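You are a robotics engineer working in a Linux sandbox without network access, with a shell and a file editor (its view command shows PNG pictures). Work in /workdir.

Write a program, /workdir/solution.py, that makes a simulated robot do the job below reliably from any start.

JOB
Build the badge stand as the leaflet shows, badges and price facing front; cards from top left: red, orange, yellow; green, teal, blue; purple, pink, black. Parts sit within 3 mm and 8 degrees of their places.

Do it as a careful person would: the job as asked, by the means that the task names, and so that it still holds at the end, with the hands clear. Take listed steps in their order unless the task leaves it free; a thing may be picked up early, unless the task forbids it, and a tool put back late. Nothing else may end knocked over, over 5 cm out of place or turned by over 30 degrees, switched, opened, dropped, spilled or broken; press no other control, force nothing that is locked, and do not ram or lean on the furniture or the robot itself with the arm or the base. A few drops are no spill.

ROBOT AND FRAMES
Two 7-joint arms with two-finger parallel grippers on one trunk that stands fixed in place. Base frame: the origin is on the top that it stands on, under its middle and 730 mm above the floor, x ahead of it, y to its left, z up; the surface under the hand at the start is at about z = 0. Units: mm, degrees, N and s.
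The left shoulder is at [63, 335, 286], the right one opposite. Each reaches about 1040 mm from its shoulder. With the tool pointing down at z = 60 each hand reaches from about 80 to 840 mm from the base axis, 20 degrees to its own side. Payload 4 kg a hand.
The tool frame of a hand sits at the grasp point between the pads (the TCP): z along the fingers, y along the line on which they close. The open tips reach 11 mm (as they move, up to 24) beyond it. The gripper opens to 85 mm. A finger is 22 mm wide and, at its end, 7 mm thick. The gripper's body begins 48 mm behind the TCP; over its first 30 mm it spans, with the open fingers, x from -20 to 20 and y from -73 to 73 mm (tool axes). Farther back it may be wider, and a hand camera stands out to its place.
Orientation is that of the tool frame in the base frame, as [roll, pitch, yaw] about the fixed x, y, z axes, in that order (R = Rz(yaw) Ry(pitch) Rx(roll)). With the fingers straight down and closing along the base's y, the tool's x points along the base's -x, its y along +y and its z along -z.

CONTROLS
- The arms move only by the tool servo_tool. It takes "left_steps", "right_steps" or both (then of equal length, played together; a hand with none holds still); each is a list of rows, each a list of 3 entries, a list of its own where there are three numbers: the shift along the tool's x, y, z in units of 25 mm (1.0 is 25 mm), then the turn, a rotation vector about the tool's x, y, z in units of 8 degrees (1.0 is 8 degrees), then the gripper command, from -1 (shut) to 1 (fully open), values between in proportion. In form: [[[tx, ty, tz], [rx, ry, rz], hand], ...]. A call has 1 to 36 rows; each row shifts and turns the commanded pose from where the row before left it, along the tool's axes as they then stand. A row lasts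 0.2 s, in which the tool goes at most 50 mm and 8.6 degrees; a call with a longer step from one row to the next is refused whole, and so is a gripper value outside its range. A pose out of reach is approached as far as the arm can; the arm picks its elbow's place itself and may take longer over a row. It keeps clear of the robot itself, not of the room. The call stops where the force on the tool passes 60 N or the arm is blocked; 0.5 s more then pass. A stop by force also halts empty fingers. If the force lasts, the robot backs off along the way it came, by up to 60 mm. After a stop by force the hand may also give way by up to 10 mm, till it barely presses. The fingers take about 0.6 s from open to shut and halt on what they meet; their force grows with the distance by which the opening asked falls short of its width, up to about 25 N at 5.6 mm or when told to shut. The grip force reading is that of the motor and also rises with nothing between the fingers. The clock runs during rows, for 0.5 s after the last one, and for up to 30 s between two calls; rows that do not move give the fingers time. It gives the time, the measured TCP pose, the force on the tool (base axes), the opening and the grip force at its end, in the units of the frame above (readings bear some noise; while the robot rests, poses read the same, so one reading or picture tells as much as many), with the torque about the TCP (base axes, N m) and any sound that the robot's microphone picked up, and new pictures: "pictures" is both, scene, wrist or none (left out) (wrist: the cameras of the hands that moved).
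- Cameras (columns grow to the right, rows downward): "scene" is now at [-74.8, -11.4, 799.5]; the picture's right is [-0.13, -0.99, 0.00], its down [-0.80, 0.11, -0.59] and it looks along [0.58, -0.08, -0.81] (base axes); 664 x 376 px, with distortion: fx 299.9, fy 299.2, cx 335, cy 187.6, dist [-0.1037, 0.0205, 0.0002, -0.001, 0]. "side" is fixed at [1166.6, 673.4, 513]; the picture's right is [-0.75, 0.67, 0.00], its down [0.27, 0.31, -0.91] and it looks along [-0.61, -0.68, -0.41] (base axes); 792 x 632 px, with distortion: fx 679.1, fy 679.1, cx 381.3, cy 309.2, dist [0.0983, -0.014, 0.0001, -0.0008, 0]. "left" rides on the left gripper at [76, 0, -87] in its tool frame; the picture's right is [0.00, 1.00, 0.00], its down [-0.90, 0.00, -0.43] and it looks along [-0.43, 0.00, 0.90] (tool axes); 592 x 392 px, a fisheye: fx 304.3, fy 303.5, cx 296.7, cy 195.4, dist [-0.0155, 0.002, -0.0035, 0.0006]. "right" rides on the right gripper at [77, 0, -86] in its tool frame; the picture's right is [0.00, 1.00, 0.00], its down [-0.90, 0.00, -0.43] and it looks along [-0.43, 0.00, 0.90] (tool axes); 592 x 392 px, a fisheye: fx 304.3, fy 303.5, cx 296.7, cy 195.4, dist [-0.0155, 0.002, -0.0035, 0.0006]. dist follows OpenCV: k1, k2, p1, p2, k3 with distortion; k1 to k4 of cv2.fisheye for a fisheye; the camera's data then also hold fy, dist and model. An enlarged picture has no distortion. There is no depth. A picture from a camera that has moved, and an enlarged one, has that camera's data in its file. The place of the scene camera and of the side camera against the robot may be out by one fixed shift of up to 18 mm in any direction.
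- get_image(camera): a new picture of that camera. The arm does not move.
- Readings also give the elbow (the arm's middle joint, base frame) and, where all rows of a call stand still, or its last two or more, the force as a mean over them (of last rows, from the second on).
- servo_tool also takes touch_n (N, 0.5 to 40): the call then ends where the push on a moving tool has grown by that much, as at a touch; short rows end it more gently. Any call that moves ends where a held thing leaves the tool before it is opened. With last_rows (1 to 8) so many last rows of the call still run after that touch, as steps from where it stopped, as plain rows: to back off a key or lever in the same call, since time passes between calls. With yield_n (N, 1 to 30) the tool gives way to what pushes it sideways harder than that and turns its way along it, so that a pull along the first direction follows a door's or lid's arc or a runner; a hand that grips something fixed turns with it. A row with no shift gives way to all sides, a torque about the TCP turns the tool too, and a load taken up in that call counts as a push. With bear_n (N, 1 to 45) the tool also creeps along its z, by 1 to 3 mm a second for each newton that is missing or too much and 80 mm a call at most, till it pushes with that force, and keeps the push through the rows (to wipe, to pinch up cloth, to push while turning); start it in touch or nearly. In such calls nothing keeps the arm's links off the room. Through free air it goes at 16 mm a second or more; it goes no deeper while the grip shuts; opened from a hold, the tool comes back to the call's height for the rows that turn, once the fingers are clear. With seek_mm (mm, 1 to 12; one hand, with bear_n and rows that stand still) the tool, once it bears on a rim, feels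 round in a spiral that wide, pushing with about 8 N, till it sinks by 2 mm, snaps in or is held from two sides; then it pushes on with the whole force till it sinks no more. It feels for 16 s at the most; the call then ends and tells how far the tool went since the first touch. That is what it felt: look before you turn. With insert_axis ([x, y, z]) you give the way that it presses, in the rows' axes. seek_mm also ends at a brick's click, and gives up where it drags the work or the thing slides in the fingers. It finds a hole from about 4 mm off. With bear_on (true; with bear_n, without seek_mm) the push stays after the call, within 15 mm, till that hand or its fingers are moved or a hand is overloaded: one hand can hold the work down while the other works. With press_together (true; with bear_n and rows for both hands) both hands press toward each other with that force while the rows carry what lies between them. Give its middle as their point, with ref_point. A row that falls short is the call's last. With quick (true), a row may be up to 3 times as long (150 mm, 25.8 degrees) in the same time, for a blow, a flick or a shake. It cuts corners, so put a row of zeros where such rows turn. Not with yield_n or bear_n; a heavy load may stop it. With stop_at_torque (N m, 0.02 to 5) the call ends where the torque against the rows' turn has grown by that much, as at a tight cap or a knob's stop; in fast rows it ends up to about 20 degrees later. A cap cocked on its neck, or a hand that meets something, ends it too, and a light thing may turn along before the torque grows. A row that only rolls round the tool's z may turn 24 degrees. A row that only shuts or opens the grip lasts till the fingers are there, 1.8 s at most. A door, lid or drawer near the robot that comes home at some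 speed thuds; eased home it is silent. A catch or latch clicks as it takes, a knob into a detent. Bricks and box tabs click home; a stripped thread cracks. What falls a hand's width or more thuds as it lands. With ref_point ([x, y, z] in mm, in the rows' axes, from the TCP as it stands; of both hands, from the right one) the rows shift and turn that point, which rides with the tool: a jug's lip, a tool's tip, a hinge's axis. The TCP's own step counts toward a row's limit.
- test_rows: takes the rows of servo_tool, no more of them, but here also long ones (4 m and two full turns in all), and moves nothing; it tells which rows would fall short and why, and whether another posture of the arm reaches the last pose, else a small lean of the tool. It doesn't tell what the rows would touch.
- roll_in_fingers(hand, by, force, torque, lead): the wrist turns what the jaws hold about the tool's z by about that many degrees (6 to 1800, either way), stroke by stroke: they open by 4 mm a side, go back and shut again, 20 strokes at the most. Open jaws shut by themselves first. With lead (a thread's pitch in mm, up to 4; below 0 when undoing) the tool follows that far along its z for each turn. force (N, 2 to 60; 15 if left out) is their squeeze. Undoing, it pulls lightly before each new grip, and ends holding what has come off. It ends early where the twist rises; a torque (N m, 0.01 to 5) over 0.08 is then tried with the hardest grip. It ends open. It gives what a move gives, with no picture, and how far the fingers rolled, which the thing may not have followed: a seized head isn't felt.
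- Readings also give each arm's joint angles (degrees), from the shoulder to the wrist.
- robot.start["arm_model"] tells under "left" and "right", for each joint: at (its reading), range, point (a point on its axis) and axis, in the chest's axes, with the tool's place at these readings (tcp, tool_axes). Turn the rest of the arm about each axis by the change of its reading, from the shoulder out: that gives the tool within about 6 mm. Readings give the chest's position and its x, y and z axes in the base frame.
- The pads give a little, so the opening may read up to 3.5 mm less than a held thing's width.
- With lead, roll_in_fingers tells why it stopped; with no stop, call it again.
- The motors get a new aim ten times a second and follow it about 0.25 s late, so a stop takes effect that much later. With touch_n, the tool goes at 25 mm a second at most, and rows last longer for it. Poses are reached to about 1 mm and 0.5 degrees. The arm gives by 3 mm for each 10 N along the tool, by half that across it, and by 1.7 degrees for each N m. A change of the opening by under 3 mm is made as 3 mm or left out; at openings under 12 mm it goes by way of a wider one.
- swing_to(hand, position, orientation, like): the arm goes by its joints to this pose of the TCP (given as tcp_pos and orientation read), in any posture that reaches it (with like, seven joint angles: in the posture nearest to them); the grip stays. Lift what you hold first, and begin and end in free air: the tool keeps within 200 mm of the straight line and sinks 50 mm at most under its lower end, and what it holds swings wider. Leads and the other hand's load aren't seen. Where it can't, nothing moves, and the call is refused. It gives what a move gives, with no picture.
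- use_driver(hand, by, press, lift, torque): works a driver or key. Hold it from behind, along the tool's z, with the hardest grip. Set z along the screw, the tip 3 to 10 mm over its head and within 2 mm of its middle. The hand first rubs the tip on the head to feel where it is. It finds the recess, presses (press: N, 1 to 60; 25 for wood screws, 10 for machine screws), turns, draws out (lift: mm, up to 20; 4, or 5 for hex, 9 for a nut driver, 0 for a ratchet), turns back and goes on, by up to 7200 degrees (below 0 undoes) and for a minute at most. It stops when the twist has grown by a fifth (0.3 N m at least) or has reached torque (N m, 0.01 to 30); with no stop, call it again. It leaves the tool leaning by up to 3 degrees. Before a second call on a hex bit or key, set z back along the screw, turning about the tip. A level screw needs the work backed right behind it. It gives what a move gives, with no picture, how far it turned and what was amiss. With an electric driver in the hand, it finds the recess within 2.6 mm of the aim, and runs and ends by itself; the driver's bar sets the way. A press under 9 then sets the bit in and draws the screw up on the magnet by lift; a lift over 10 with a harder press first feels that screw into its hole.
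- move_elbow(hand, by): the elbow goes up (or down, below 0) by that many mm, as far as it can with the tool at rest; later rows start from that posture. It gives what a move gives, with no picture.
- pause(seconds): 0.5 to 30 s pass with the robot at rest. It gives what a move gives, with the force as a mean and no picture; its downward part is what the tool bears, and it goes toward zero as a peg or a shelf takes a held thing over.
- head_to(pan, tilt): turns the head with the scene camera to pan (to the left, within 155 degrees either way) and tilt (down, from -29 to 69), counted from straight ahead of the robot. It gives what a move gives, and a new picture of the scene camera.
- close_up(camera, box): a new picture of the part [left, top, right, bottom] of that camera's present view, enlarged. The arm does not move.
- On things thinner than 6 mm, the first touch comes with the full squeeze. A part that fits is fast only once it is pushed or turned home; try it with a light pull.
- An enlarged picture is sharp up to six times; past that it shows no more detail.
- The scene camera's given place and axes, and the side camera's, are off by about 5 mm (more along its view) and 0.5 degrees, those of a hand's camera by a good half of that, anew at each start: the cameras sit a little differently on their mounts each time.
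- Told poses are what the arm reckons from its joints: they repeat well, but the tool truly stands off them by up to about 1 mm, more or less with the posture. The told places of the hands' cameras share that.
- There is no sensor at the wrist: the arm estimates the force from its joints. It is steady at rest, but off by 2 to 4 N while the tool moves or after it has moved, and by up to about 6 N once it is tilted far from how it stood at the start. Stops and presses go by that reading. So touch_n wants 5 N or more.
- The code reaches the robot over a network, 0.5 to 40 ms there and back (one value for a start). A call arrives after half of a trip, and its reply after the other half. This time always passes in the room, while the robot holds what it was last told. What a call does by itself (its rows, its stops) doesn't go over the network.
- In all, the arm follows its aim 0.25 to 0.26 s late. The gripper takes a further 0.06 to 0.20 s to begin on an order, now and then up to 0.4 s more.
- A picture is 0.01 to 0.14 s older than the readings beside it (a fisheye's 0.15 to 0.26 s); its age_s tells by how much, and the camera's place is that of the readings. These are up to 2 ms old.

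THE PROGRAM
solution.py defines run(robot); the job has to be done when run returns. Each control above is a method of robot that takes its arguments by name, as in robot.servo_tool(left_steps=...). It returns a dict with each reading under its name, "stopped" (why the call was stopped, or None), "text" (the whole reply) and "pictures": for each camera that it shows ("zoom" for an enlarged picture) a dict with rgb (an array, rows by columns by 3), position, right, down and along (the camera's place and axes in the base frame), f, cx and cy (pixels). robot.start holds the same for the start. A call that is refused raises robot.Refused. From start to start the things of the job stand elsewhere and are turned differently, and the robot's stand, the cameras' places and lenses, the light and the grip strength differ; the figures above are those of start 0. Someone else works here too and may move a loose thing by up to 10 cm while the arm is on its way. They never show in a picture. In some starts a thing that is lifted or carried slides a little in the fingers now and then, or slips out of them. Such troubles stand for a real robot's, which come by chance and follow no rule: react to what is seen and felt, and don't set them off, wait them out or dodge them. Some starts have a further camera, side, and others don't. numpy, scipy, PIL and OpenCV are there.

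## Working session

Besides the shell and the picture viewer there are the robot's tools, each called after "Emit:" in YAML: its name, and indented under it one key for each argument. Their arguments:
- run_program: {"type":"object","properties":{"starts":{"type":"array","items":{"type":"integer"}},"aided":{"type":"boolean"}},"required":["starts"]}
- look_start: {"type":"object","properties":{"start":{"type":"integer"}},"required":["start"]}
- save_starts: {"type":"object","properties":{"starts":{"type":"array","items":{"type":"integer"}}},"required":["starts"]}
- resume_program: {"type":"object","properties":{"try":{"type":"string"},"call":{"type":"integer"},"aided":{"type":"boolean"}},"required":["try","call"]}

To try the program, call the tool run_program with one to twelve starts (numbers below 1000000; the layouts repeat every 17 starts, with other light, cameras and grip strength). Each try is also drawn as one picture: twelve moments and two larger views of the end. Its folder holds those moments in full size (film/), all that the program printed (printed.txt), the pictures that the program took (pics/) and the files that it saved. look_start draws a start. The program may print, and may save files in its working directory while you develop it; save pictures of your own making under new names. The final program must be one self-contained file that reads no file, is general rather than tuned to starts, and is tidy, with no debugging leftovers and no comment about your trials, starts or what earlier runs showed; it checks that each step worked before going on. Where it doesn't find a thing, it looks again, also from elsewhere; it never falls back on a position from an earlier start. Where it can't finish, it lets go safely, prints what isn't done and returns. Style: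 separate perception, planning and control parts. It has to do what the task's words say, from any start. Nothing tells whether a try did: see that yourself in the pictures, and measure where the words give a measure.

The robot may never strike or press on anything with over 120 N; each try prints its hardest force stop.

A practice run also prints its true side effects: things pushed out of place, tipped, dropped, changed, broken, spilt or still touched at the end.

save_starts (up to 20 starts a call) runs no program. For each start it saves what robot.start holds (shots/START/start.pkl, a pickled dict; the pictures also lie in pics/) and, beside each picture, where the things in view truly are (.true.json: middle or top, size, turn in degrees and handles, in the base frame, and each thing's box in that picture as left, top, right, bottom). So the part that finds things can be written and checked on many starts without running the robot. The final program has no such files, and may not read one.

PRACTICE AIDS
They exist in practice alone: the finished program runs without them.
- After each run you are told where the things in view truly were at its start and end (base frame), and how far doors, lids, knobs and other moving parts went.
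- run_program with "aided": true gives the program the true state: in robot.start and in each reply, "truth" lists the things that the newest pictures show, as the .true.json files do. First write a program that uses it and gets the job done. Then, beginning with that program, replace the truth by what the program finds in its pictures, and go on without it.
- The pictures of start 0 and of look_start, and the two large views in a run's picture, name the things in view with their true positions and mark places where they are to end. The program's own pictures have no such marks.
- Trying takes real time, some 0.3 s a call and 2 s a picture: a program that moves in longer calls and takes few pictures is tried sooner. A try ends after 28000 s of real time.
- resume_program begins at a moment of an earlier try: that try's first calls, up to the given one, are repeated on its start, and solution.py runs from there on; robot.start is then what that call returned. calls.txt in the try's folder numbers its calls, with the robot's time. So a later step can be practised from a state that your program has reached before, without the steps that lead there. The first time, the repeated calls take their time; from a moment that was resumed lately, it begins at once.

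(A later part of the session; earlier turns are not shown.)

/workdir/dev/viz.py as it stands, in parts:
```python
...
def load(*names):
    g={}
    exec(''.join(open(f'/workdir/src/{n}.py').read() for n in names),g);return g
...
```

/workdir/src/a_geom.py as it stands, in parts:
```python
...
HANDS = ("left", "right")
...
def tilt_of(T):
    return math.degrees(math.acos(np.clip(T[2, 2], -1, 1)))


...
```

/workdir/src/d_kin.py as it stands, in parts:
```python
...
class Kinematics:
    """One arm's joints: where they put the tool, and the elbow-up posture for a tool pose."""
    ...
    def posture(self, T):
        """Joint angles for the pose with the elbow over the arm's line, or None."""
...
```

```bash
cd /workdir && cat src/c_fit.py src/c2_search.py
```

```text
class Picture:
    """One picture with its camera; `pose` has the camera's right, down and along as axes."""

    def __init__(self, data, mount=None, screens=()):
        self.rgb = cv2.GaussianBlur(np.asarray(data["rgb"], np.float32), (0, 0), 0.8)
        self.size = vec(*self.rgb.shape[1::-1])
        axes = Rotation.from_matrix(np.array([data[k] for k in ("right", "down", "along")], float).T)
        self.stance = Body("stance", None, pose(axes.as_matrix(), data["position"]))
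        self.mount = mount or Body("mount", None, np.eye(4))
        self.focal = vec(data["f"], data.get("fy") or data["f"])
        self.centre = vec(data["cx"], data["cy"])
        self.lens = data.get("model")
        self.dist = data.get("dist")
        self.screens = list(screens)

    @property
    def pose(self):
        return self.stance.pose @ self.mount.pose

    def project(self, points):
        p = apply(inv(self.pose), points)
        xy, depth = p[..., :2], p[..., 2:]
        if self.lens == "fisheye":
            r = np.maximum(np.linalg.norm(xy, axis=-1, keepdims=True), 1e-9)
            angle = np.arctan2(r, depth)
            xy = xy / r * angle * np.polyval([*self.dist[::-1], 1], np.minimum(angle, 1.3) ** 2)
        else:
            xy = xy / np.maximum(depth, 1e-3)
            if self.lens:
                r2 = np.minimum((xy ** 2).sum(-1, keepdims=True), 3.0)
                xy = xy * (1 + self.dist[0] * r2 + self.dist[1] * r2 ** 2)
        return xy * self.focal + self.centre - 0.5

    def holds(self, uv, margin=3.0):
        inside = ((uv > margin) & (uv < self.size - 1 - margin)).all(-1)
        if self.lens == "fisheye":
            inside &= np.linalg.norm((uv - self.centre) / self.focal, axis=-1) < 1.0
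        return inside

    def sample(self, uv, image=None):
        flat = uv.reshape(-1, uv.shape[-2], 2).astype(np.float32)
        image = self.rgb if image is None else image
        out = cv2.remap(image, flat, None, cv2.INTER_LINEAR, borderMode=cv2.BORDER_REPLICATE)
        return out.reshape(*uv.shape[:-1], *image.shape[2:])


def hidden(points, eye, body, grow):
    """Which of the points the body hides from the eye."""
    back = inv(body.pose)
    start = apply(back, points)[:, None]
    ray = apply(back, eye) - start
    ray[np.abs(ray) < 1e-6] = 1e-6
    centres, halves = body.shape.solids
    t1, t2 = (centres - halves - grow - start) / ray, (centres + halves + grow - start) / ray
    enter, leave = np.minimum(t1, t2).max(-1), np.maximum(t1, t2).min(-1)
    return ((enter < leave) & (leave > 0) & (leave < 1)).any(1)


class Probes:
    """The pieces of one body's edges that one picture shows."""

    def __init__(self, picture, body, others):
        self.picture, self.body = picture, body
        eye = picture.pose[:3, 3]
        local_eye = apply(inv(body.pose), eye)
        rows = body.shape.probes(local_eye)
        mid = (rows[:, 0:3] + rows[:, 3:6]) / 2
        distance = np.linalg.norm(local_eye - mid, axis=1)
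        facing = (rows[:, 6:12].reshape(-1, 2, 3) * unit(local_eye - mid)[:, None]).sum(-1)
        breadth = facing * rows[:, 15:17] * (picture.focal[0] / distance)[:, None]
        sliver = (facing.min(1) > 0) & (breadth.min(1) < 3.5)
        a, b, mid = (apply(body.pose, p) for p in (rows[:, 0:3], rows[:, 3:6], mid))
        ua, ub = picture.project(a), picture.project(b)
        keep = (facing.max(1) > 0.05) & ~sliver & picture.holds(ua) & picture.holds(ub)
        keep &= np.linalg.norm(ub - ua, axis=1) > 0.25 * np.linalg.norm(b - a, axis=1) * picture.focal[0] / distance
        for other in list(others) + picture.screens:
            if keep.any() and not (other is body and isinstance(body.shape, Rod)):
                ends = hidden(np.vstack([a[keep], b[keep]]), eye, other, -0.2 if other is body else 0.6)
                keep[keep] = ~ends.reshape(2, -1).any(0)
        self.keep, self.mid, self.ends = keep, mid[keep], (ua[keep], ub[keep])
        self.uv = picture.project(self.mid)
        self.normal = unit(ub - ua)[keep][:, ::-1] * vec(-1, 1)
        self.per_mm = picture.focal[0] / distance[keep]
        self.noise = np.hypot(0.6, 0.1 * self.per_mm)
        self.run = unit(rows[keep, 3:6] - rows[keep, 0:3])
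        self.match = np.zeros(keep.sum())
        self.slope = np.stack([((picture.project(self.mid + 0.1 * axis) - self.uv) * self.normal).sum(1) / 0.1
                               for axis in (X, Y, Z)], 1)
        self.dark = np.sign(((rows[keep, 12:15] @ body.pose[:3, :3].T) * self.slope).sum(1))

    def __len__(self):
        return len(self.mid)

    def jacobian(self, frame):
        """Pixels across the edge for each mm and degree that the points move in `frame`."""
        R = frame[:3, :3]
        return np.hstack([self.slope @ R, np.radians(np.cross(self.mid - frame[:3, 3], self.slope)) @ R])

    def steps(self, reach, count):
        """The strongest steps in colour across each probe: their offsets in pixels and strengths (0 to 1)."""
        offsets = np.arange(-math.ceil(reach.max()) - 2, math.ceil(reach.max()) + 3)
        along = np.linspace(0, 1, 7)[None, :, None, None]
        a, b = (e[:, None, None] for e in self.ends)
        uv = a + along * (b - a) + offsets[:, None] * self.normal[:, None, None]
        colour = self.picture.sample(uv).mean(1)
        change = (colour[:, 2:] - colour[:, :-2]) / (colour[:, 1:-1].mean(-1, keepdims=True) + 25)
        plain = np.sqrt((change ** 2).mean(-1))
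        signed = np.maximum(-self.dark[:, None] * change.mean(-1), 0)
        force = np.where(self.dark[:, None] == 0, plain, signed)
        before, here, after = force[:, :-2], force[:, 1:-1], force[:, 2:]
        peak = (here > before) & (here >= after) & (np.abs(offsets[2:-2]) <= reach[:, None])
        where = offsets[2:-2] + 0.5 * (after - before) / np.maximum(2 * here - before - after, 1e-9)
        strength = peak * here ** 2 / (here ** 2 + 0.05 ** 2) * (here > 0.02)
        best = np.argsort(-strength * np.exp(-(offsets[2:-2] / reach[:, None]) ** 2), axis=1)[:, :count]
        return np.take_along_axis(where * peak, best, 1), np.take_along_axis(strength, best, 1)


class Fit:
    """Moves bodies and cameras until the bodies' edges lie on the edges in the pictures.

    `free` maps each frame that may move (a body, a picture's stance, a camera's mount) to how
    unsure it is: six spreads along and about its own axes, or a covariance.  Bodies that are
    not free pin the pictures down; `others` only hide things.
    """

    def __init__(self, pictures, bodies, free, others=(), starts=24):
        self.pictures, self.bodies = pictures, list(bodies)
        self.others = self.bodies + [b for b in others if b not in self.bodies]
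        self.slots = {frame: slice(6 * i, 6 * i + 6) for i, frame in enumerate(free)}
        self.prior = np.zeros((6 * len(free), 6 * len(free)))
        for frame, spread in free.items():
            spread = np.asarray(spread, float)
            self.prior[self.slots[frame], self.slots[frame]] = spread if spread.ndim == 2 else np.diag(spread ** 2)
        self.prior += 1e-8 * np.eye(len(self.prior))
        self.origin = {frame: frame.pose.copy() for frame in free}
        self.cover = self.prior
        self.sets = []
        self.solve(starts)

    def solve(self, starts):
        for share, count in ((1.0, starts), (0.2, 4), (0.0, 1)):
            self.gather()
            if self.sets:
                self.improve(share, count)

    def gather(self):
        self.sets = [p for picture in self.pictures for body in self.bodies
                     if len(p := Probes(picture, body, self.others))]

    def improve(self, share, starts):
        rows = [self.rows(p) for p in self.sets]
        J = np.vstack(rows)
        doubt = [share * np.sqrt(((r @ self.prior) * r).sum(1)) for r in rows]
        found = [p.steps(np.minimum(2.5 * d + 4, 70), 8 if share else 3) for p, d in zip(self.sets, doubt)]
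        where, strength = (np.vstack(part) for part in zip(*found))
        noise = np.concatenate([p.noise for p in self.sets])
        doubt = np.concatenate(doubt)
        moved = np.concatenate([untwist(inv(self.origin[f]) @ f.pose) for f in self.slots])
        pull = np.linalg.inv(self.prior)
        guesses = np.random.default_rng(0).normal(size=(starts, len(pull))) @ np.linalg.cholesky(self.prior).T
        guesses *= 0.8 * share
        guesses[0] = 0
        best = None
        for step in guesses:
            for heat in (0.5, 0.35, 0.25, 0.17, 0.11, 0.07, 0.04, 0.02, 0, 0, 0):
                width = np.hypot(noise, heat * doubt)
                vote = strength * np.exp(-0.5 * ((where - (J @ step)[:, None]) / (1.3 * width[:, None])) ** 2)
                total = vote.sum(1)
                aim = (vote * where).sum(1) / (total + 1e-9)
                weight = total / (total + 0.3) / width ** 2 / 3
                normal = J.T @ (J * weight[:, None]) + pull
                step = np.linalg.solve(normal, J.T @ (weight * aim) - pull @ moved)
            score = vote.max(1).sum() - 0.5 * (step + moved) @ pull @ (step + moved)
            if best is None or score > best[0]:
                best = score, step, normal, vote.max(1)
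        self.score, step, normal, match = best
        self.cover = np.linalg.inv(normal)
        for frame, slot in self.slots.items():
            frame.pose = frame.pose @ twist(step[slot])
        for probes, part in zip(self.sets, np.split(match, np.cumsum([len(p) for p in self.sets]))):
            probes.match = part

    def rows(self, probes):
        J = np.zeros((len(probes), len(self.prior)))
        picture = probes.picture
        for frame, at, sign in ((probes.body, probes.body.pose, 1), (picture.stance, picture.stance.pose, -1),
                                (picture.mount, picture.pose, -1)):
            if frame in self.slots:
                J[:, self.slots[frame]] = sign * probes.jacobian(at)
        return J

    def shown(self, body):
        return sum(len(p) for p in self.sets if p.body is body)

    def support(self, body, axis=None):
        """The share of the body's edges that the pictures bear out, or of those across one of its axes."""
        found, expected = 1.0, 2.0
        for p in self.sets:
            if p.body is body:
                weight = np.ones(len(p)) if axis is None else np.abs(p.run @ axis) < 0.7
                found, expected = found + weight @ p.match, expected + weight.sum()
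        return found / expected

    def grade(self, body):
        """How plainly the body is there, by the worst of its outline, its ends, and its top and foot."""
        if self.shown(body) < 10:
            return 0.0
        return min(self.support(body), self.support(body, X) + 0.15, self.support(body, Z) + 0.1)

    def doubt(self, body, points):
        """How unsure the places of these points of the body are, at worst."""
        cover = self.cover[self.slots[body], self.slots[body]]
        levers = [np.hstack([np.eye(3), np.radians(np.cross(np.eye(3), point)).T]) for point in points]
        return max(math.sqrt(np.trace(lever @ cover @ lever.T)) for lever in levers)


class Forecast(Fit):
    """How sure a fit would be from pictures that are not taken yet."""

    def solve(self, starts):
        self.gather()
        normal = np.linalg.inv(self.prior)
        for probes in self.sets:
            J = self.rows(probes) / np.maximum(probes.noise, 0.3 * probes.per_mm)[:, None]
            normal += J.T @ J / 3
        self.cover = np.linalg.inv(normal)


class Survey:
    """Wide pictures laid onto level planes, to search a whole region for a shape."""

    CELL = 2.0

    def __init__(self, pictures, low, high, known=()):
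        self.pictures = pictures
        xs, ys = (np.arange(a, b, self.CELL) for a, b in zip(low, high))
        self.grid = np.stack([*np.meshgrid(xs, ys, indexing="ij"), np.zeros((len(xs), len(ys)))], -1)
        self.padded = [cv2.getOptimalDFTSize(n + 80) for n in self.grid.shape[:2]]
        self.fields = [self.edge_field(p, known) for p in pictures]
        self.levels = {}

    @staticmethod
    def edge_field(picture, known):
        """For each pixel the edge's direction and strength as a tensor, and whether nothing known is there."""
        level = picture.rgb.mean(-1, keepdims=True) + 25
        dv, du = (2 * g / level for g in np.gradient(picture.rgb, axis=(0, 1)))
        tensor = np.stack([(du * du).mean(-1), (du * dv).mean(-1), (dv * dv).mean(-1)], -1)
        tensor = cv2.GaussianBlur(tensor, (0, 0), 1.0)
        tensor /= tensor[..., :1] + tensor[..., 2:] + 0.07 ** 2
        open_view = np.ones(level.shape[:2], np.uint8)
        for body in [*picture.screens, *known]:
            for corners in body.corners().reshape(-1, 8, 3):
                points = (corners[:, None] + corners[None]).reshape(-1, 3) / 2
                if apply(inv(picture.pose), points)[:, 2].min() > 15:
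                    cv2.fillConvexPoly(open_view, cv2.convexHull(picture.project(points).astype(np.int32)), 0)
        return np.dstack([tensor, cv2.erode(open_view, np.ones((5, 5)))]).astype(np.float32)

    def mat(self, base):
        """The mat: the rectangle round what has the tint of the ground beside the base."""
        outside = (np.abs(apply(inv(base.pose), self.grid)[..., :2]) - vec(*BASE_SIZE[:2]) / 2).max(-1)
        votes = np.zeros(outside.shape)
        for picture, field in zip(self.pictures, self.fields):
            uv = picture.project(self.grid + MAT_TOP * Z)
            seen = picture.holds(uv) & (picture.sample(uv, field)[..., 3] > 0.5)
            colour = picture.sample(uv) + 3
            tint = np.log(colour[..., 1] / colour[..., 0])
            beside = seen & (outside > 15) & (outside < 45)
            if beside.sum() > 500:
                votes += seen * np.where(np.abs(tint - np.percentile(tint[beside], 65)) < 0.22, 1, -0.7)
        labels, _ = ndimage.label(ndimage.binary_opening(votes > 0, iterations=3) | (outside < 15))
        cells = np.argwhere(labels == labels[np.unravel_index(outside.argmin(), outside.shape)])
        middle, size, yaw = cv2.minAreaRect(self.grid[tuple(cells.T)][:, :2].astype(np.float32))
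        return Body("mat", block(vec(*size, 0) / -2, vec(*size, 2 * MAT_TOP) / 2), upright(*middle, 0, yaw))

    def over(self, body):
        """Which cells lie over a body that is a single block."""
        return (np.abs(apply(inv(body.pose), self.grid)[..., :2]) <= body.shape.corners[:, :2].max(0)).all(-1)

    def level(self, z):
        """Spectra of the evidence for level edges (by direction) and for upright ones at that height."""
        if z not in self.levels:
            lying = standing = count = 0
            for picture, field in zip(self.pictures, self.fields):
                uv = picture.project(self.grid + z * Z)
                uu, uv_, vv, seen = np.moveaxis(picture.sample(uv, field), -1, 0)
                seen = seen * picture.holds(uv)
                a, b = np.gradient(uv[..., 0]), np.gradient(uv[..., 1])
                xx, xy, yy = (uu * a[i] * a[j] + uv_ * (a[i] * b[j] + b[i] * a[j]) + vv * b[i] * b[j]
                              for i, j in ((0, 0), (0, 1), (1, 1)))
                edge = seen * (uu + vv) * (xx - yy + 2j * xy) / (xx + yy + 1e-9)
                away = (self.grid - picture.pose[:3, 3]) @ np.array([1, 1j, 0])
                lying = lying + edge
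                standing = standing - (edge * np.conj(away) ** 2).real / (np.abs(away) ** 2 + 30 ** 2)
                count = count + seen
            self.levels[z] = [scipy.fft.fft2((m / (count + 0.5)).astype(np.complex64), self.padded)
                              for m in (lying, standing)]
        return self.levels[z]

    def scores(self, rows, T):
        """How well the pictures show these probes at pose T, for each shift of T over the grid."""
        mid = apply(T, (rows[:, 0:3] + rows[:, 3:6]) / 2)
        run = (rows[:, 3:6] - rows[:, 0:3]) @ T[:3, :3].T
        weight = np.linalg.norm(run, axis=1)
        rise = np.abs(unit(run)[:, 2])
        standing = rise > 0.95
        upward = (rows[:, 6:12].reshape(-1, 2, 3) @ T[2, :3]).max(1) > 0.3
        heights = np.where(rise > 0.3, np.round(mid[:, 2] / 12) * 12, np.round(mid[:, 2]))
        value = np.where(standing, 1, -np.conj(unit(run[:, :2]) @ np.array([1, 1j])) ** 2) * weight
        used = np.where(standing, mid[:, 2] > T[2, 3] + 14, upward) & (mid[:, 2] < 130)
        cells = np.round(-mid[:, :2] / self.CELL).astype(int) % self.padded
        total = 0
        for which, z in set(zip(standing[used].astype(int), heights[used])):
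            group = used & (standing == which) & (heights == z)
            kernel = np.zeros(self.padded, np.complex64)
            np.add.at(kernel, tuple(cells[group].T), value[group])
            total = total + scipy.fft.fft2(kernel) * self.level(z)[which]
        return scipy.fft.ifft2(total).real[:self.grid.shape[0], :self.grid.shape[1]] / weight[used].sum()

    def candidates(self, kind, rest, yaws, count, area=True):
        """The likeliest poses of a thing that lies as `rest` says, turned by one of the yaws."""
        best, best_yaw = np.full(self.grid.shape[:2], -np.inf), np.zeros(self.grid.shape[:2])
        for yaw in yaws:
            score = self.scores(kind.landmarks, turn(Z, yaw) @ rest)
            best_yaw[score > best] = yaw
            best = np.maximum(best, score)
        peaks = np.argwhere((best == ndimage.maximum_filter(best, 11)) & area)
        peaks = peaks[np.argsort(-best[tuple(peaks.T)])[:count]]
        return [upright(*self.grid[i, j], best_yaw[i, j]) @ rest for i, j in peaks]
```

```bash
cd /workdir && cat src/c3_find.py; ls dev runs | head -100; cat dev/viz.py dev/refit.py dev/t_plan.py
```

```text
REGION = ((200, -480), (930, 480))
STANCE_DOUBT = (0.6, 0.6, 0.6, 0.06, 0.06, 0.06)
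LOOSE_IN_HOLDER = (2, 2, 0.5, 1.5, 0.3, 2)
LOOSE_ON_TABLE = (3, 2, 4, 1, 1, 1)
SLIGHTLY_OFF = (2.5, 2, 2.5, 3, 1, 1)
BORNE_OUT = 0.5
CARD_TINTS = {
    "red": (0.81, 0.31, 0.3), "orange": (1.05, 0.63, 0.34), "yellow": (1.08, 0.94, 0.38),
    "green": (0.43, 0.66, 0.44), "teal": (0.3, 0.61, 0.65), "blue": (0.32, 0.45, 0.74),
    "purple": (0.52, 0.39, 0.66), "pink": (1.02, 0.69, 0.82), "black": (0.26, 0.26, 0.27),
}


def patch(xs, ys, zs):
    return np.array(list(itertools.product(xs, ys, zs)), float)


def colours_at(body, points, face, picture, others):
    """The colours that the picture shows at these points of one of the body's faces."""
    points, eye = apply(body.pose, points), picture.pose[:3, 3]
    uv = picture.project(points)
    keep = picture.holds(uv) & (unit(eye - points) @ body.pose[:3, :3] @ face > 0.3)
    for other in [o for o in others if o is not body] + picture.screens:
        keep &= ~hidden(points, eye, other, 1.0)
    return picture.sample(uv[keep]) + 3 if keep.any() else np.zeros((0, 3))


def is_drilled(rail, pictures, others):
    """Whether the rail's top is dark where the dowel holes would be."""
    ratios = []
    for picture, end in itertools.product(pictures, (-1, 1)):
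        hole = colours_at(rail, patch(end * POST_HOLE + vec(-2, 2), (-2, 2), [22]), Z, picture, others)
        wood = colours_at(rail, patch(end * vec(97, 101), (-5, 5), [22]), Z, picture, others)
        if len(hole) and len(wood):
            ratios.append(np.median(hole) / np.median(wood))
    return bool(ratios) and np.median(ratios) < 0.68


def find_base(pictures, mounts):
    """Finds the base and, since it lies level on the mat, how the hand cameras sit on their mounts."""
    rest = shift(z=MAT_TOP + BASE_SIZE[2])
    for at in Survey(pictures, *REGION).candidates(BASE, rest, range(0, 360, 2), 3):
        base = Part(BASE, at)
        for mount in mounts:
            mount.pose = np.eye(4)
        free = {base: (5, 5, 0.3, 0.05, 0.05, 1.5), **{mount: (4, 4, 7, 0.4, 0.4, 0.4) for mount in mounts}}
        if Fit(pictures, [base], free, starts=48).support(base) > 0.65:
            return base
    return None


def calibrate(base, pictures, mounts):
    free = {base: (2, 2, 0.2, 0.03, 0.03, 0.5), **{mount: (3, 3, 3, 0.3, 0.3, 0.3) for mount in mounts}}
    free.update({picture.stance: (0.4, 0.4, 0.4, 0.04, 0.04, 0.04) for picture in pictures})
    Fit(pictures, [base], free, starts=6)


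def locate(kind, count, pictures, known, rest, yaws, spread, area=lambda survey: True):
    """Up to `count` things of that kind that the pictures bear out, clear of what is known."""
    trials = []
    survey = Survey(pictures, *REGION, known)
    for at in survey.candidates(kind, rest, yaws, 2 * count + 8, area(survey)):
        group = [Part(kind, at)]
        group += group[0].holders
        if clearance(group, known) > (2 if kind.holder else -3):
            fit = Fit(pictures, group, dict.fromkeys(group, spread), known, starts=8)
            shown = [fit.shown(body) for body in group]
            trials.append((np.dot(shown, [fit.support(body) for body in group]) / (sum(shown) + 20), group))
    found, taken = [], []
    for support, group in sorted(trials, key=lambda trial: -trial[0]):
        if support > 0.38 and len(found) < count and clearance(group, taken) > 1:
            found.append(group[0])
            taken += group
    return found


def likeliest(part, guesses, pictures, known, spread):
    """The pose near one of the guesses that the pictures bear out best, or None if they bear out none."""
    trials = []
    for guess in guesses:
        trial = part.moved(guess)
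        fit = Fit(pictures, [trial], {trial: spread}, known, starts=12)
        if fit.grade(trial) > BORNE_OUT and fit.shown(trial) > 40:
            trials.append((fit.shown(trial) * (fit.support(trial) - 0.4), trial.pose))
    return max(trials, key=lambda trial: trial[0])[1] if trials else None


class Scene:
    """The base, the parts and whatever else stands on the table."""

    def __init__(self, base, pictures):
        self.base = base
        self.parts = []
        self.mistaken = []
        self.mat = Survey(pictures, *REGION, [base]).mat(base)
        self.ground = [self.mat, Body("table", block((-200, -1000, -40), (1200, 1000, 0)), np.eye(4))]
        self.fixtures = locate(LEAFLET, 1, pictures, [base], shift(z=3) @ turn(X, -29), range(56, 126, 2),
                               (5, 3, 2, 2, 0.2, 1), lambda survey: ~survey.over(self.mat))

    def bodies(self, *without):
        holders = [holder for part in self.parts for holder in part.holders]
        return [body for body in (self.base, *self.parts, *holders, *self.fixtures) if body not in without]

    def of(self, *kinds):
        return [part for part in self.parts if part.kind in kinds]

    def lacking(self, *kinds):
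        return sum(KIT[kind] for kind in kinds or KIT) - len(self.of(*kinds or KIT))

    def search(self, pictures):
        """Adds the parts that are still lacking, as far as the pictures show them."""
        for kinds, step, span in (((HEADER,), 1.5, 180), ((RAIL, DRILLED), 1.5, 180), ((CHEEK,), 3, 360),
                                  ((POST,), 360, 360), ((CARD,), 6, 180), ((SLATE,), 6, 180)):
            kind, count = kinds[0], self.lacking(*kinds)
            if count <= 0:
                continue
            known = self.bodies() + [part for part in self.mistaken if part.kind is kind]
            for part in locate(kind, count, pictures, known, shift(z=MAT_TOP), np.arange(0, span, step),
                               LOOSE_IN_HOLDER if kind.holder else LOOSE_ON_TABLE,
                               lambda survey: kind.holder is None or survey.over(self.mat)):
                if kind is RAIL and is_drilled(part, pictures, self.bodies()):
                    part = Part(DRILLED, part.pose)
                if self.lacking(part.kind) > 0:
                    self.parts.append(part)

    def recover(self, part, pictures, usual, region):
        """Finds a mislaid part, at one of its usual poses or anywhere in the region; tells whether it did."""
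        known = self.bodies(part)
        best = likeliest(part, usual, pictures, known, SLIGHTLY_OFF)
        if best is None and part.kind.holder is None:
            standing = locate(part.kind, 2, pictures, known, shift(z=MAT_TOP), np.arange(0, 180, 1.5), LOOSE_ON_TABLE)
            best = likeliest(part, [bar.pose for bar in standing], pictures, known, SLIGHTLY_OFF)
        if best is not None:
            part.pose = best
        return best is not None

    def inspect(self, sheet, picture):
        """Takes a close look at a card or the slate: whether it is one, which way its print faces, and its tint."""
        if apply(inv(sheet.pose), picture.pose[:3, 3])[1] > 0:
            sheet.pose = sheet.pose @ turn(Z, 180)
        others = self.bodies(sheet)
        fit = Fit([picture], [sheet, *sheet.holders], dict.fromkeys([sheet, *sheet.holders], LOOSE_IN_HOLDER), others)
        if fit.shown(sheet) > 25 and fit.support(sheet) < 0.35:
            self.parts.remove(sheet)
            self.mistaken.append(sheet)
            return
        width, front, top = np.abs(sheet.shape.corners[:8]).max(0)
        rim = colours_at(sheet, patch(np.linspace(6 - width, width - 6, 12), [-front], top - vec(2.5, 3.5, 4.5)),
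                         -Y, picture, others)
        face = colours_at(sheet, patch(np.linspace(6 - width, width - 6, 45), [-front], top - np.arange(7, 22)),
                          -Y, picture, others)
        if len(rim) < 30 or len(face) < 550:
            return
        tint = np.median(rim, 0)
        lighter = (face / tint).max(1)
        white = np.median(face[lighter >= np.percentile(lighter, 88)], 0)
        if (white / tint).max() < 1.22:
            sheet.pose = sheet.pose @ turn(Z, 180)
            white = np.percentile(picture.rgb, 97, axis=(0, 1))
        sheet.tint = tint / white

    def name_cards(self):
        """Gives each card the colour name that suits its tint, using each name once."""
        cards = self.of(CARD)
        seen, known = np.log([card.tint + 0.1 for card in cards]), np.log(np.array([*CARD_TINTS.values()]) + 0.1)
        seen += known.mean(0) - seen.mean(0)
        for card, name in zip(*linear_sum_assignment(((seen[:, None] - known) ** 2).sum(-1))):
            cards[card].name = f"{[*CARD_TINTS][name]} card"


dev:
build.sh
dims.py
dims2.py
e1.py
e2.py
e3.py
e4.py
lib0.py
lib1.py
mont.py
refit.py
t_find.py
t_find2.py
t_find3.py
t_hold.py
t_leaf.py
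t_plan.py
t_x.py
trace.py
viz.py
x_cheek.py
x_edge.py
x_grip.py

runs:
002_start0
003_start0
004_start0
005_start0
006_start0
007_start13
007_start14
007_start15
007_start7
008_start0
009_start0
009_start1
009_start15
009_start4
010_start0
010_start1
010_start13
010_start14
010_start15
010_start2
010_start3
010_start4
010_start5
010_start7
011_start0
011_start10
011_start11
011_start12
011_start4
011_start6
011_start8
011_start9
012_start1
013_start0
013_start1
013_start12
013_start13
013_start14
013_start16
013_start2
013_start20
013_start3
013_start4
013_start5
013_start8
import cv2,numpy as np,sys
sys.path.insert(0,'/workdir/dev');from mont import mont
ALL='a_geom b_shape b2_parts c_fit c2_search c3_find d_kin e_plan f_control g_job'.split()
def load(*names):
    g={}
    exec(''.join(open(f'/workdir/src/{n}.py').read() for n in names),g);return g
def overlay(g,pic,bodies,others=(),label='',up=1):
    im=np.clip(pic.rgb[...,::-1],0,255).astype(np.uint8).copy()
    if up>1: im=cv2.resize(im,None,fx=up,fy=up,interpolation=cv2.INTER_CUBIC)
    for b in bodies:
        p=g['Probes'](pic,b,list(bodies)+list(others))
        for a,c in zip(*p.ends):
            m=(a+c)/2;a=m+(a-m)*.5;c=m+(c-m)*.5
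            cv2.line(im,tuple(int(v) for v in ((a+.5)*up-.5)*16),tuple(int(v) for v in ((c+.5)*up-.5)*16),(255,0,255),1,cv2.LINE_AA,4)
    cv2.putText(im,label,(5,22),0,.7,(0,255,255),2)
    return im
import pickle,sys,numpy as np
sys.path.insert(0,'/workdir/dev');from viz import *
g=load(*'a_geom b_shape b2_parts c_fit c2_search c3_find d_kin e_plan f_control g_job'.split());globals().update(g)
np.set_printoptions(suppress=True,precision=2,linewidth=200)
KINDS={k.name:k for k in (*KIT,BASE,LEAFLET)}
def boxed(name,boxes,at):
    s=Shape();s.boxes=boxes;return Body(name,s,at)
def reload(f):
    st=pickle.load(open(f,'rb'));pics=[];free={}
    for p,sp in zip(st['pics'],st['stances']):
        q=Picture(p['data'],Body('m',None,p['mount']),[boxed('screen',b,T) for b,T in p['screens']]);q.stance.pose=p['stance'];pics.append(q)
        if sp is not None: free[q.stance]=sp
    bodies=[]
    for n,T,sp in st['bodies']:
        b=Part(KINDS[n],T);bodies.append(b)
        if sp is not None: free[b]=sp
    others=[boxed(n,b,T) for n,T,b in st['others']]
    return pics,bodies,free,others
import pickle,sys,time,json,numpy as np,glob
sys.path.insert(0,'dev');from viz import *
g=load(*ALL);globals().update(g)
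np.set_printoptions(suppress=True,precision=1,linewidth=200)
class R: pass
def world(st):
    r=R();r.start=pickle.load(open(f'shots/{st}/start.pkl','rb'));b=Builder(r)
    things={}
    for f in glob.glob(f'shots/{st}/pics/*.true.json'):
        for t in json.load(open(f))['things']: things[(t['name'],tuple(t['centre']))]=t
    dx=[t for t in things.values() if 'cheek' in t['name']][0]['centre'][0]-725
    S=Scene.__new__(Scene);S.base=Part(BASE,upright(569+dx,15,29,0));S.parts=[];S.fixtures=[Part(LEAFLET,upright(385+min(dx,0)*.7,-100,3,88)@turn(X,-29))]
    S.mat=Body('mat',block((-165,-380,0),(165,380,9)),shift(595+dx,0));S.ground=[S.mat,Body('table',block((-200,-1000,-40),(1200,1000,0)),np.eye(4))]
    for t in things.values():
        n=t['name'];k=CHEEK if 'cheek' in n else RAIL if 'plain' in n else DRILLED if 'drill' in n else POST if 'dowel' in n else HEADER if 'header' in n else SLATE if 'slate' in n else CARD if 'card' in n else None
        if k is None: continue
        p=Part(k,upright(t['centre'][0]-3*(k is CARD),t['centre'][1],t['foot_top_z'][0],-90 if k is CHEEK else t['yaw']))
        if k is CARD:p.name=n.replace(' badge','')
        S.parts.append(p)
    for n,x,y in(('pink',563,320),('black',613,320),('red',563,220),('orange',663,220),('green',613,220),('teal',513,220),('purple',463,220),('yellow',463,320),('blue',513,320)):
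        if not any(p.name==n+' card' for p in S.parts): p=Part(CARD,upright(x-3+dx,y,9,90));p.name=n+' card';S.parts.append(p)
    b.scene=S;b.steps=leaflet_steps(S.base);fake(b);return b
def put(a,T,w=85):
    a.aim=T;a.readings[a.side+'_tcp_pos']=T[:3,3];a.readings[a.side+'_orientation']=Rotation.from_matrix(T[:3,:3]).as_euler('xyz',degrees=True);a.readings[a.side+'_elbow']=a.kin.elbow(T);a.readings[a.side+'_gripper_width']=w
def fake(b):
    for a in b.arms:
        put(a,parked(a))
        def mv(path,rest=0,a=a,**k):
            if path: put(a,path[-1],a.width if a.load else a.opening);a.tops=max(T[2,3] for T in path);a.check_load()
        def clasp(w,d,a=a): put(a,a.aim,w);return True
        def grip(o,a=a): a.opening=o;put(a,a.aim,o)
        a.move=mv;a.clasp=clasp;a.grip=grip;a.swing=lambda T,a=a:(print('SWING'),put(a,T,a.width))
    b.sight=lambda *a:True;b.measure=lambda *a:True
    def press(arm,seat,n):
        o=b.other(arm);hd=lambda T:round(math.degrees(math.atan2(-T[1,0],-T[0,0])))
        at=arm.bodies()+o.bodies();part=arm.load;views=[arm.view(arm.aim,at),o.view(o.aim,at)]
        d=Forecast(views,[part,*seat.carriers()],{part:doubt_in_hand(arm.hold,HOLD_DOUBT),views[1].stance:STANCE_DOUBT},b.scene.bodies()).doubt(part,seat.kind.foot)
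        b.note=f'{arm.side:6s} tool={inv(arm.hold)[:3,3]} lean={180-tilt_of(arm.aim):.0f} hd={hd(arm.aim)} | look {(o.aim@CAMERA_MOUNT)[:3,3]-seat.goal()[:3,3]} {hd(o.aim)} doubt {d:.2f}'
        arm.move([seat.goal()@inv(arm.hold)]);return True
    b.press_home=press
if __name__=='__main__':
  for st in map(int,sys.argv[1:]):
    b=world(st);S=b.scene;print('start',st,S.lacking())
    for seat in b.seats:
        t=time.time()
        try: b.fill(seat);print(f'{seat.name:12s}',b.note,f'{time.time()-t:.1f}')
        except Trouble as e: print(seat.name,'TROUBLE',e);break
```

```bash
cd /workdir && ls runs/013_start1 | head -30; head -c 1500 runs/013_start1/calls.txt; echo; tail -20 runs/013_start1/trace.txt | cut -c1-260; python3 - <<'E'
import pickle
s=pickle.load(open('shots/0/start.pkl','rb'))
import json
print(json.dumps(s['arm_model']['right'])[:2000])
print(s['text'][:3000])
E
```

```text
calls.txt
f001.jpg
f001.pkl
f002.jpg
f002.pkl
f003.jpg
f003.pkl
f004.jpg
f004.pkl
f005.jpg
f005.pkl
f006.jpg
f006.pkl
f007.jpg
f007.pkl
f008.jpg
f008.pkl
f009.jpg
f009.pkl
f010.jpg
f010.pkl
f011.jpg
f011.pkl
f012.jpg
f012.pkl
f013.jpg
f013.pkl
f014.jpg
f014.pkl
f015.jpg
1 1.4 s servo_tool
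2 13.1 s swing_to
3 14.2 s servo_tool
4 26.0 s swing_to
5 28.1 s servo_tool
6 28.2 s get_image
7 30.8 s servo_tool
8 30.8 s get_image
9 34.8 s servo_tool
10 34.8 s get_image
11 37.0 s servo_tool
12 37.0 s get_image
13 40.4 s servo_tool
14 42.6 s servo_tool
15 42.6 s get_image
16 45.2 s servo_tool
17 45.2 s get_image
18 49.2 s servo_tool
19 49.3 s get_image
20 51.5 s servo_tool
21 51.5 s get_image
22 54.9 s servo_tool
23 60.4 s servo_tool
24 60.5 s close_up
25 64.5 s servo_tool
26 64.5 s close_up
27 68.5 s servo_tool
28 68.5 s close_up
29 74.5 s servo_tool
30 77.9 s servo_tool
31 77.9 s close_up
32 81.9 s servo_tool
33 81.9 s close_up
34 85.9 s servo_tool
35 86.0 s close_up
36 91.9 s servo_tool
37 125.9 s servo_tool
38 125.9 s close_up
39 128.6 s servo_tool
40 128.6 s close_up
41 131.2 s servo_tool
42 131.2 s close_up
43 135.5 s servo_tool
44 135.6 s close_up
45 136.6 s servo_tool
46 139.5 s servo_tool
47 141.1 s servo_tool
48 142.6 s servo_tool
49 146.3 s servo_tool
50 154.3 s servo_tool
51 156.8 s servo_tool
52 156.9 s close_up
53 156.9 s close_up
54 158.9 s servo_tool
55 158.9 s close_up
56 159.0 s close_up
57 161.4 s servo_tool
58 163.5 s servo_tool
59 164.5 s servo_tool
60 166.0 s servo_tool
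61 168.4 s servo_tool
62 168.4 s close_up
63 168.5 s close_up
64 176.9 s servo_tool
65 179.8 s servo_tool
66 182.7 s servo_tool
67 182.7 s close_up
68 183.8 s servo_tool
69 186.3 s servo_tool
70 187.9 s servo_tool
71 189.4 s servo_tool
72 195.6 s servo_tool
73 200.2
[232 t=452]   call right stop: out of reach pos [442.9 -36.4 274.7] F [ 1.  -0.5  2.8] w 85.2
[232 t=452]   text: right hand out of reach, approached as far as the arm can: row 2 (row 2: joint 6, 7 at its end (1 is at the shoulder); short by 5.0 mm and 7.0 degrees)
[233 t=453]   call right stop: out of reach pos [442.9 -36.4 274.6] F [ 0.9 -0.6  2.8] w 85.2
[233 t=453]   text: right hand out of reach, approached as far as the arm can: row 2 (row 2: joint 6, 7 at its end (1 is at the shoulder); short by 4.0 mm and 7.0 degrees)
[234 t=454]   call right stop: out of reach pos [442.9 -36.4 274.6] F [ 0.9 -0.5  2.8] w 85.2
[234 t=454]   text: right hand out of reach, approached as far as the arm can: row 1 (row 1: joint 6, 7 at its end (1 is at the shoulder); short by 2.0 mm and 3.0 degrees)
[235 t=454]   call right stop: out of reach pos [442.9 -36.4 274.6] F [ 0.9 -0.5  2.9] w 85.2
[235 t=454]   text: right hand out of reach, approached as far as the arm can: row 1 (row 1: joint 6, 7 at its end (1 is at the shoulder); short by 4.0 mm and 3.0 degrees)
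[235 t=454]   NOREACH right 7
[236 t=455]   call right stop: out of reach pos [442.9 -36.4 274.6] F [ 0.9 -0.5  2.9] w 85.2
[236 t=455]   text: right hand out of reach, approached as far as the arm can: row 1 (row 1: joint 6, 7 at its end (1 is at the shoulder); short by 4.0 mm and 3.0 degrees)
[236 t=455]   NOREACH right 1
[236 t=455] TROUBLE in install Trouble the right arm finds no way
[236 t=455] TROUBLE in fill Trouble the right arm finds no way
[236 t=455]  SETDOWN
[238 t=461]   call left stop: stopped in row 6 (left hand): the force on the tool changed  pos [680.3 120.2  91.6] F [-0.4 -0.7 -0.6] w 1.6
[243 t=470]   call right stop: out of reach pos [442.6 -37.3 274.6] F [ 0.5 -0.6  3.1] w 85.2
[243 t=470]   text: right hand out of reach, approached as far as the arm can: row 1 (row 1: joint 6, 7 at its end (1 is at the shoulder); short by 3.0 mm and 3.0 degrees)
[243 t=470]   NOREACH right 1
[243 t=470] END real 934 cpu 74
{"at": [0.68, 22.66, -37.52, 91.42, 14.3, 70.79, 139.12], "range": [[-175.0, 175.0], [-126.0, 126.0], [-175.0, 175.0], [2.0, 145.0], [-175.0, 175.0], [-117.0, 117.0], [-175.0, 175.0]], "point": [[60.0, -330.0, -128.3], [60.1, -335.4, 0.0], [141.2, -340.8, 194.2], [218.6, -334.8, 389.8], [363.9, -201.1, 322.9], [439.6, -135.6, 288.1], [439.4, -135.2, 120.7]], "axis": [[0.0, 0.0, 1.0], [-0.0118, 0.9999, 0.0], [-0.3852, -0.0046, -0.9228], [-0.5713, 0.7865, 0.2346], [-0.715, -0.6173, 0.3283], [-0.6532, 0.7572, 0.0012], [0.0002, -0.0014, 1.0]], "slides": [false, false, false, false, false, false, false], "tcp": [439.4, -135.0, -21.4], "tool_axes": [[-1.0, 0.0016, 0.0002], [0.0016, 1.0, 0.0014], [-0.0002, 0.0014, -1.0]]}
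t: 0.0
left_tcp_pos: [523.1, 407.9, 322.4]
left_orientation: [-179.9, 0.0, -180.0]
left_ft_force: [0.1, 0.0, -0.1]
left_torque: [-0.02, -0.01, 0.01]
left_gripper_width: 85.2
left_finger_force: 0.0
left_joint angles: [28.4, 31.9, 67.2, 77.4, -29.3, 89.3, -144.3]
left_elbow: [265.0, 230.2, 639.9]
right_tcp_pos: [439.4, -135.0, 264.5]
right_orientation: [179.9, 0.0, 179.9]
right_ft_force: [0.3, 0.0, -0.1]
right_torque: [-0.01, 0.03, 0.0]
right_gripper_width: 85.2
right_finger_force: 0.1
right_joint angles: [0.7, 22.7, -37.5, 91.4, 14.3, 70.8, 139.1]
right_elbow: [217.9, -335.0, 676.1]
chest position: [-0.1, 0.0, 285.7]
chest axes: [[1.0, -0.0002, 0.0], [0.0002, 1.0, 0.0], [0.0, 0.0, 1.0]]
head pan, tilt: [-7.6, 53.8]
```

```bash
cd /workdir && for s in 1 2 3 5 8 12 13 20 0 4 14 16; do echo "== $s"; grep -h "text:" runs/013_start$s/trace.txt | cut -c1-220 | awk '{k=$0; sub(/^\[[^]]*\]/,"",k); if(n++<2) print}'; grep "SEAT" runs/013_start$s/trace.txt | tail -1; done; python3 - <<'E'
import pickle,glob,numpy as np,sys
sys.path.insert(0,'dev');from viz import *
g=load(*ALL);globals().update(g)
np.set_printoptions(suppress=True,precision=0,linewidth=200)
for run in ['013_start1','013_start2']:
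  for f in sorted(glob.glob(f'runs/{run}/seat*.pkl')):
    st=pickle.load(open(f,'rb'))
    out=''
    for i,h in enumerate(HANDS):
        k=Kinematics(st['start'],h);T=st['arms'][i][0]
        p=k.posture(T)
        out+=f"  {h} hd {math.degrees(math.atan2(-T[1,0],-T[0,0])):.0f} tilt {180-tilt_of(T):.0f} real {np.array(st['readings'][h+'_joint angles'])} model {p}"
    print(f[-10:],out)
E
```

```text
== 1
[148 t=324]   text: left hand out of reach, approached as far as the arm can: row 28 (row 28: joint 6, 7 at its end (1 is at the shoulder); short by 10.0 mm and 6.0 degrees)
[229 t=449]   text: right hand out of reach, approached as far as the arm can: row 9 (row 9: joint 7 at its end (1 is at the shoulder); short by 3.0 mm and 3.0 degrees)
[222 t=435] SEAT green card
== 2
[174 t=352]   text: left hand out of reach, approached as far as the arm can: row 36 (row 36: joint 6, 7 at its end (1 is at the shoulder); short by 7.0 mm and 6.0 degrees)
[255 t=484]   text: right hand out of reach, approached as far as the arm can: row 10 (row 10: joint 6, 7 at its end (1 is at the shoulder); short by 7.0 mm and 6.0 degrees)
[248 t=470] SEAT green card
== 3
[282 t=504]   text: right hand out of reach, approached as far as the arm can: row 9 (row 9: joint 7 at its end (1 is at the shoulder); short by 3.0 mm and 3.0 degrees)
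[283 t=506]   text: right hand out of reach, approached as far as the arm can: row 2 (row 2: joint 6, 7 at its end (1 is at the shoulder); short by 3.0 mm and 7.0 degrees)
[275 t=491] SEAT green card
== 5
[224 t=416]   text: right hand out of reach, approached as far as the arm can: row 9 (row 9: joint 7 at its end (1 is at the shoulder); short by 3.0 mm and 3.0 degrees)
[225 t=417]   text: right hand out of reach, approached as far as the arm can: row 2 (row 2: joint 6, 7 at its end (1 is at the shoulder); short by 3.0 mm and 7.0 degrees)
[320 t=576] SEAT purple card
== 8
[257 t=484]   text: right hand out of reach, approached as far as the arm can: row 9 (row 9: joint 7 at its end (1 is at the shoulder); short by 3.0 mm and 3.0 degrees)
[258 t=485]   text: right hand out of reach, approached as far as the arm can: row 2 (row 2: joint 6, 7 at its end (1 is at the shoulder); short by 2.0 mm and 7.0 degrees)
[483 t=832] SEAT header
== 12
[153 t=322]   text: left hand out of reach, approached as far as the arm can: row 29 (row 29: joint 7 at its end (1 is at the shoulder); short by 6.0 mm and 3.0 degrees)
[179 t=388]   text: left hand out of reach, approached as far as the arm can: row 36 (row 36: joint 6, 7 at its end (1 is at the shoulder); short by 7.0 mm and 6.0 degrees)
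[456 t=799] SEAT header
== 13
[274 t=498]   text: right hand out of reach, approached as far as the arm can: row 9 (row 9: joint 7 at its end (1 is at the shoulder); short by 3.0 mm and 3.0 degrees)
[275 t=499]   text: right hand out of reach, approached as far as the arm can: row 2 (row 2: joint 6, 7 at its end (1 is at the shoulder); short by 3.0 mm and 7.0 degrees)
[267 t=484] SEAT green card
== 20
[239 t=446]   text: right hand out of reach, approached as far as the arm can: row 9 (row 9: joint 7 at its end (1 is at the shoulder); short by 3.0 mm and 3.0 degrees)
[240 t=446]   text: right hand out of reach, approached as far as the arm can: row 1 (row 1: joint 7 at its end (1 is at the shoulder); short by 2.0 mm and 3.0 degrees)
[278 t=498] SEAT blue card
== 0
[148 t=290] SEAT top rail
== 4
[70 t=174] SEAT right cheek
== 14
[62 t=164] SEAT right cheek
== 16
[168 t=342] SEAT red card
seat00.pkl   left hd 180 tilt 10 real [-10.  52. -27.  56.  24.  67. -13.] model [ 1. 49.  0. 57. -0. 65. -0.]  right hd 90 tilt 0 real [-18.  16. -11.  83.   3.  80. -83.] model [-10.  16.   0.  83.  -0.  81. -80.]
seat01.pkl   left hd 0 tilt 0 real [ 21.  61. -59.  58.  49.  82. 112.] model [ 42.  49.   0.  60.   0.  71. 138.]  right hd 90 tilt 18 real [-11.  36. -16.  89. -10.  56. -86.] model [ -1.  35.   0.  90. -21.  58. -77.]
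seat02.pkl   left hd -30 tilt 37 real [ -11.    7.  -26.  140. -115.    8.  -50.] model [  13.    6.    0.  141. -108.   11.  -58.]  right hd 180 tilt 15 real [ 36.  68. -20.  24.   8. 100. -44.] model [ 39.  66.   0.  25.  -9. 100. -40.]
seat03.pkl   left hd -50 tilt 38 real [ -42.   40.  -78.  119. -119.  -25.  -21.] model [  9.  16.   0. 120. -62.  27. -87.]  right hd 90 tilt 1 real [  34.   57.    3.   53.   -3.   71. -121.] model [  32.   57.    0.   53.    0.   71. -122.]
seat04.pkl   left hd -50 tilt 17 real [ -51.   36.  -98.  114. -140.  -58.  -11.] model [  13.    4.    0.  116.  -14.   48. -134.]  right hd -90 tilt 0 real [ 18.  55. -38.  63.  32.  72.  36.] model [34. 49.  0. 64.  0. 67. 56.]
seat05.pkl   left hd -130 tilt 17 real [  -8.   70.  -96.   45. -118. -108.   85.] model [ 11.  49.   0.  46. -15.  94. -61.]  right hd 90 tilt 1 real [  36.   42.   -2.   72.    2.   65. -128.] model [  37.   42.    0.   72.    0.   65. -127.]
seat06.pkl   left hd -90 tilt 2 real [  15.   64.  -82.   55. -118. -100.   20.] model [  39.   44.    0.   56.   -1.   81. -129.]  right hd 50 tilt 18 real [  22.    4.    5.  116.  -14.   46. -138.] model [  17.    4.    0.  116.  -13.   46. -138.]
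seat07.pkl   left hd -90 tilt 2 real [   5.   60.  -81.   67. -122.  -95.   20.] model [  34.   38.    0.   68.   -1.   75. -124.]  right hd 50 tilt 18 real [  22.    4.    5.  116.  -14.   46. -138.] model [  17.    4.    0.  116.  -13.   46. -138.]
seat08.pkl   left hd -90 tilt 1 real [  -5.   58.  -83.   76. -124.  -92.   21.] model [  29.   33.    0.   77.   -0.   71. -119.]  right hd 30 tilt 37 real [ 126.   37.  108.  121.  -60.   44. -141.] model [ 56.   3.   0. 119.  35.  27. 127.]
seat00.pkl   left hd 155 tilt 1 real [ -1.  65. -27.  28.  25.  91.  14.] model [ 4. 63.  0. 28.  0. 89. 21.]  right hd 90 tilt 0 real [-18.  16. -11.  83.   3.  81. -83.] model [-10.  16.   0.  83.   0.  81. -80.]
seat01.pkl   left hd -0 tilt 0 real [ 20.  62. -62.  57.  52.  84. 112.] model [ 42.  49.   0.  59.   0.  71. 139.]  right hd 90 tilt 18 real [-12.  36. -17.  89. -10.  55. -87.] model [ -1.  35.   0.  90. -21.  58. -77.]
seat02.pkl   left hd -30 tilt 37 real [ -14.    8.  -30.  140. -120.    7.  -46.] model [  13.    6.    0.  141. -108.   11.  -58.]  right hd -180 tilt 10 real [ 36.  62. -18.  35.   9.  91. -46.] model [ 41.  61.   0.  35.  -6.  91. -40.]
seat03.pkl   left hd -50 tilt 38 real [ -39.   34.  -71.  119. -134.  -18.   -8.] model [ 10.  16.   0. 120. -61.  27. -88.]  right hd 90 tilt 1 real [  34.   57.    4.   52.   -4.   72. -120.] model [  32.   57.    0.   52.   -0.   72. -122.]
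seat04.pkl   left hd -50 tilt 18 real [ -53.   29.  -92.  114. -149.  -52.   -1.] model [  13.    3.    0.  116.  -14.   48. -135.]  right hd -90 tilt 1 real [ 18.  54. -37.  63.  31.  72.  37.] model [34. 49.  0. 64. -1. 67. 56.]
seat05.pkl   left hd -50 tilt 38 real [ -73.   44. -127.  126. -132.  -50.  -22.] model [   2.  -13.    0.  127.  -39.   46. -110.]  right hd -90 tilt 1 real [ 16.  50. -44.  70.  33.  73.  31.] model [37. 42.  0. 71. -0. 67. 54.]
seat06.pkl   left hd -90 tilt 2 real [  15.   61.  -75.   56. -124.  -96.   21.] model [  39.   44.    0.   57.   -1.   80. -129.]  right hd 50 tilt 18 real [  13.    4.   -4.  116.  -13.   46. -138.] model [  16.    4.    0.  116.  -14.   46. -138.]
seat07.pkl   left hd -90 tilt 1 real [   5.   58.  -78.   67. -125.  -92.   21.] model [  34.   38.    0.   68.   -1.   75. -124.]  right hd 50 tilt 18 real [  13.    4.   -4.  116.  -13.   46. -138.] model [  16.    4.    0.  116.  -14.   46. -138.]
seat08.pkl   left hd -90 tilt 1 real [  -4.   56.  -80.   75. -126.  -90.   22.] model [  29.   33.    0.   77.   -0.   71. -119.]  right hd 30 tilt 37 real [ 126.   37.  108.  121.  -59.   43. -141.] model [ 56.   3.   0. 120.  35.  27. 127.]
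```

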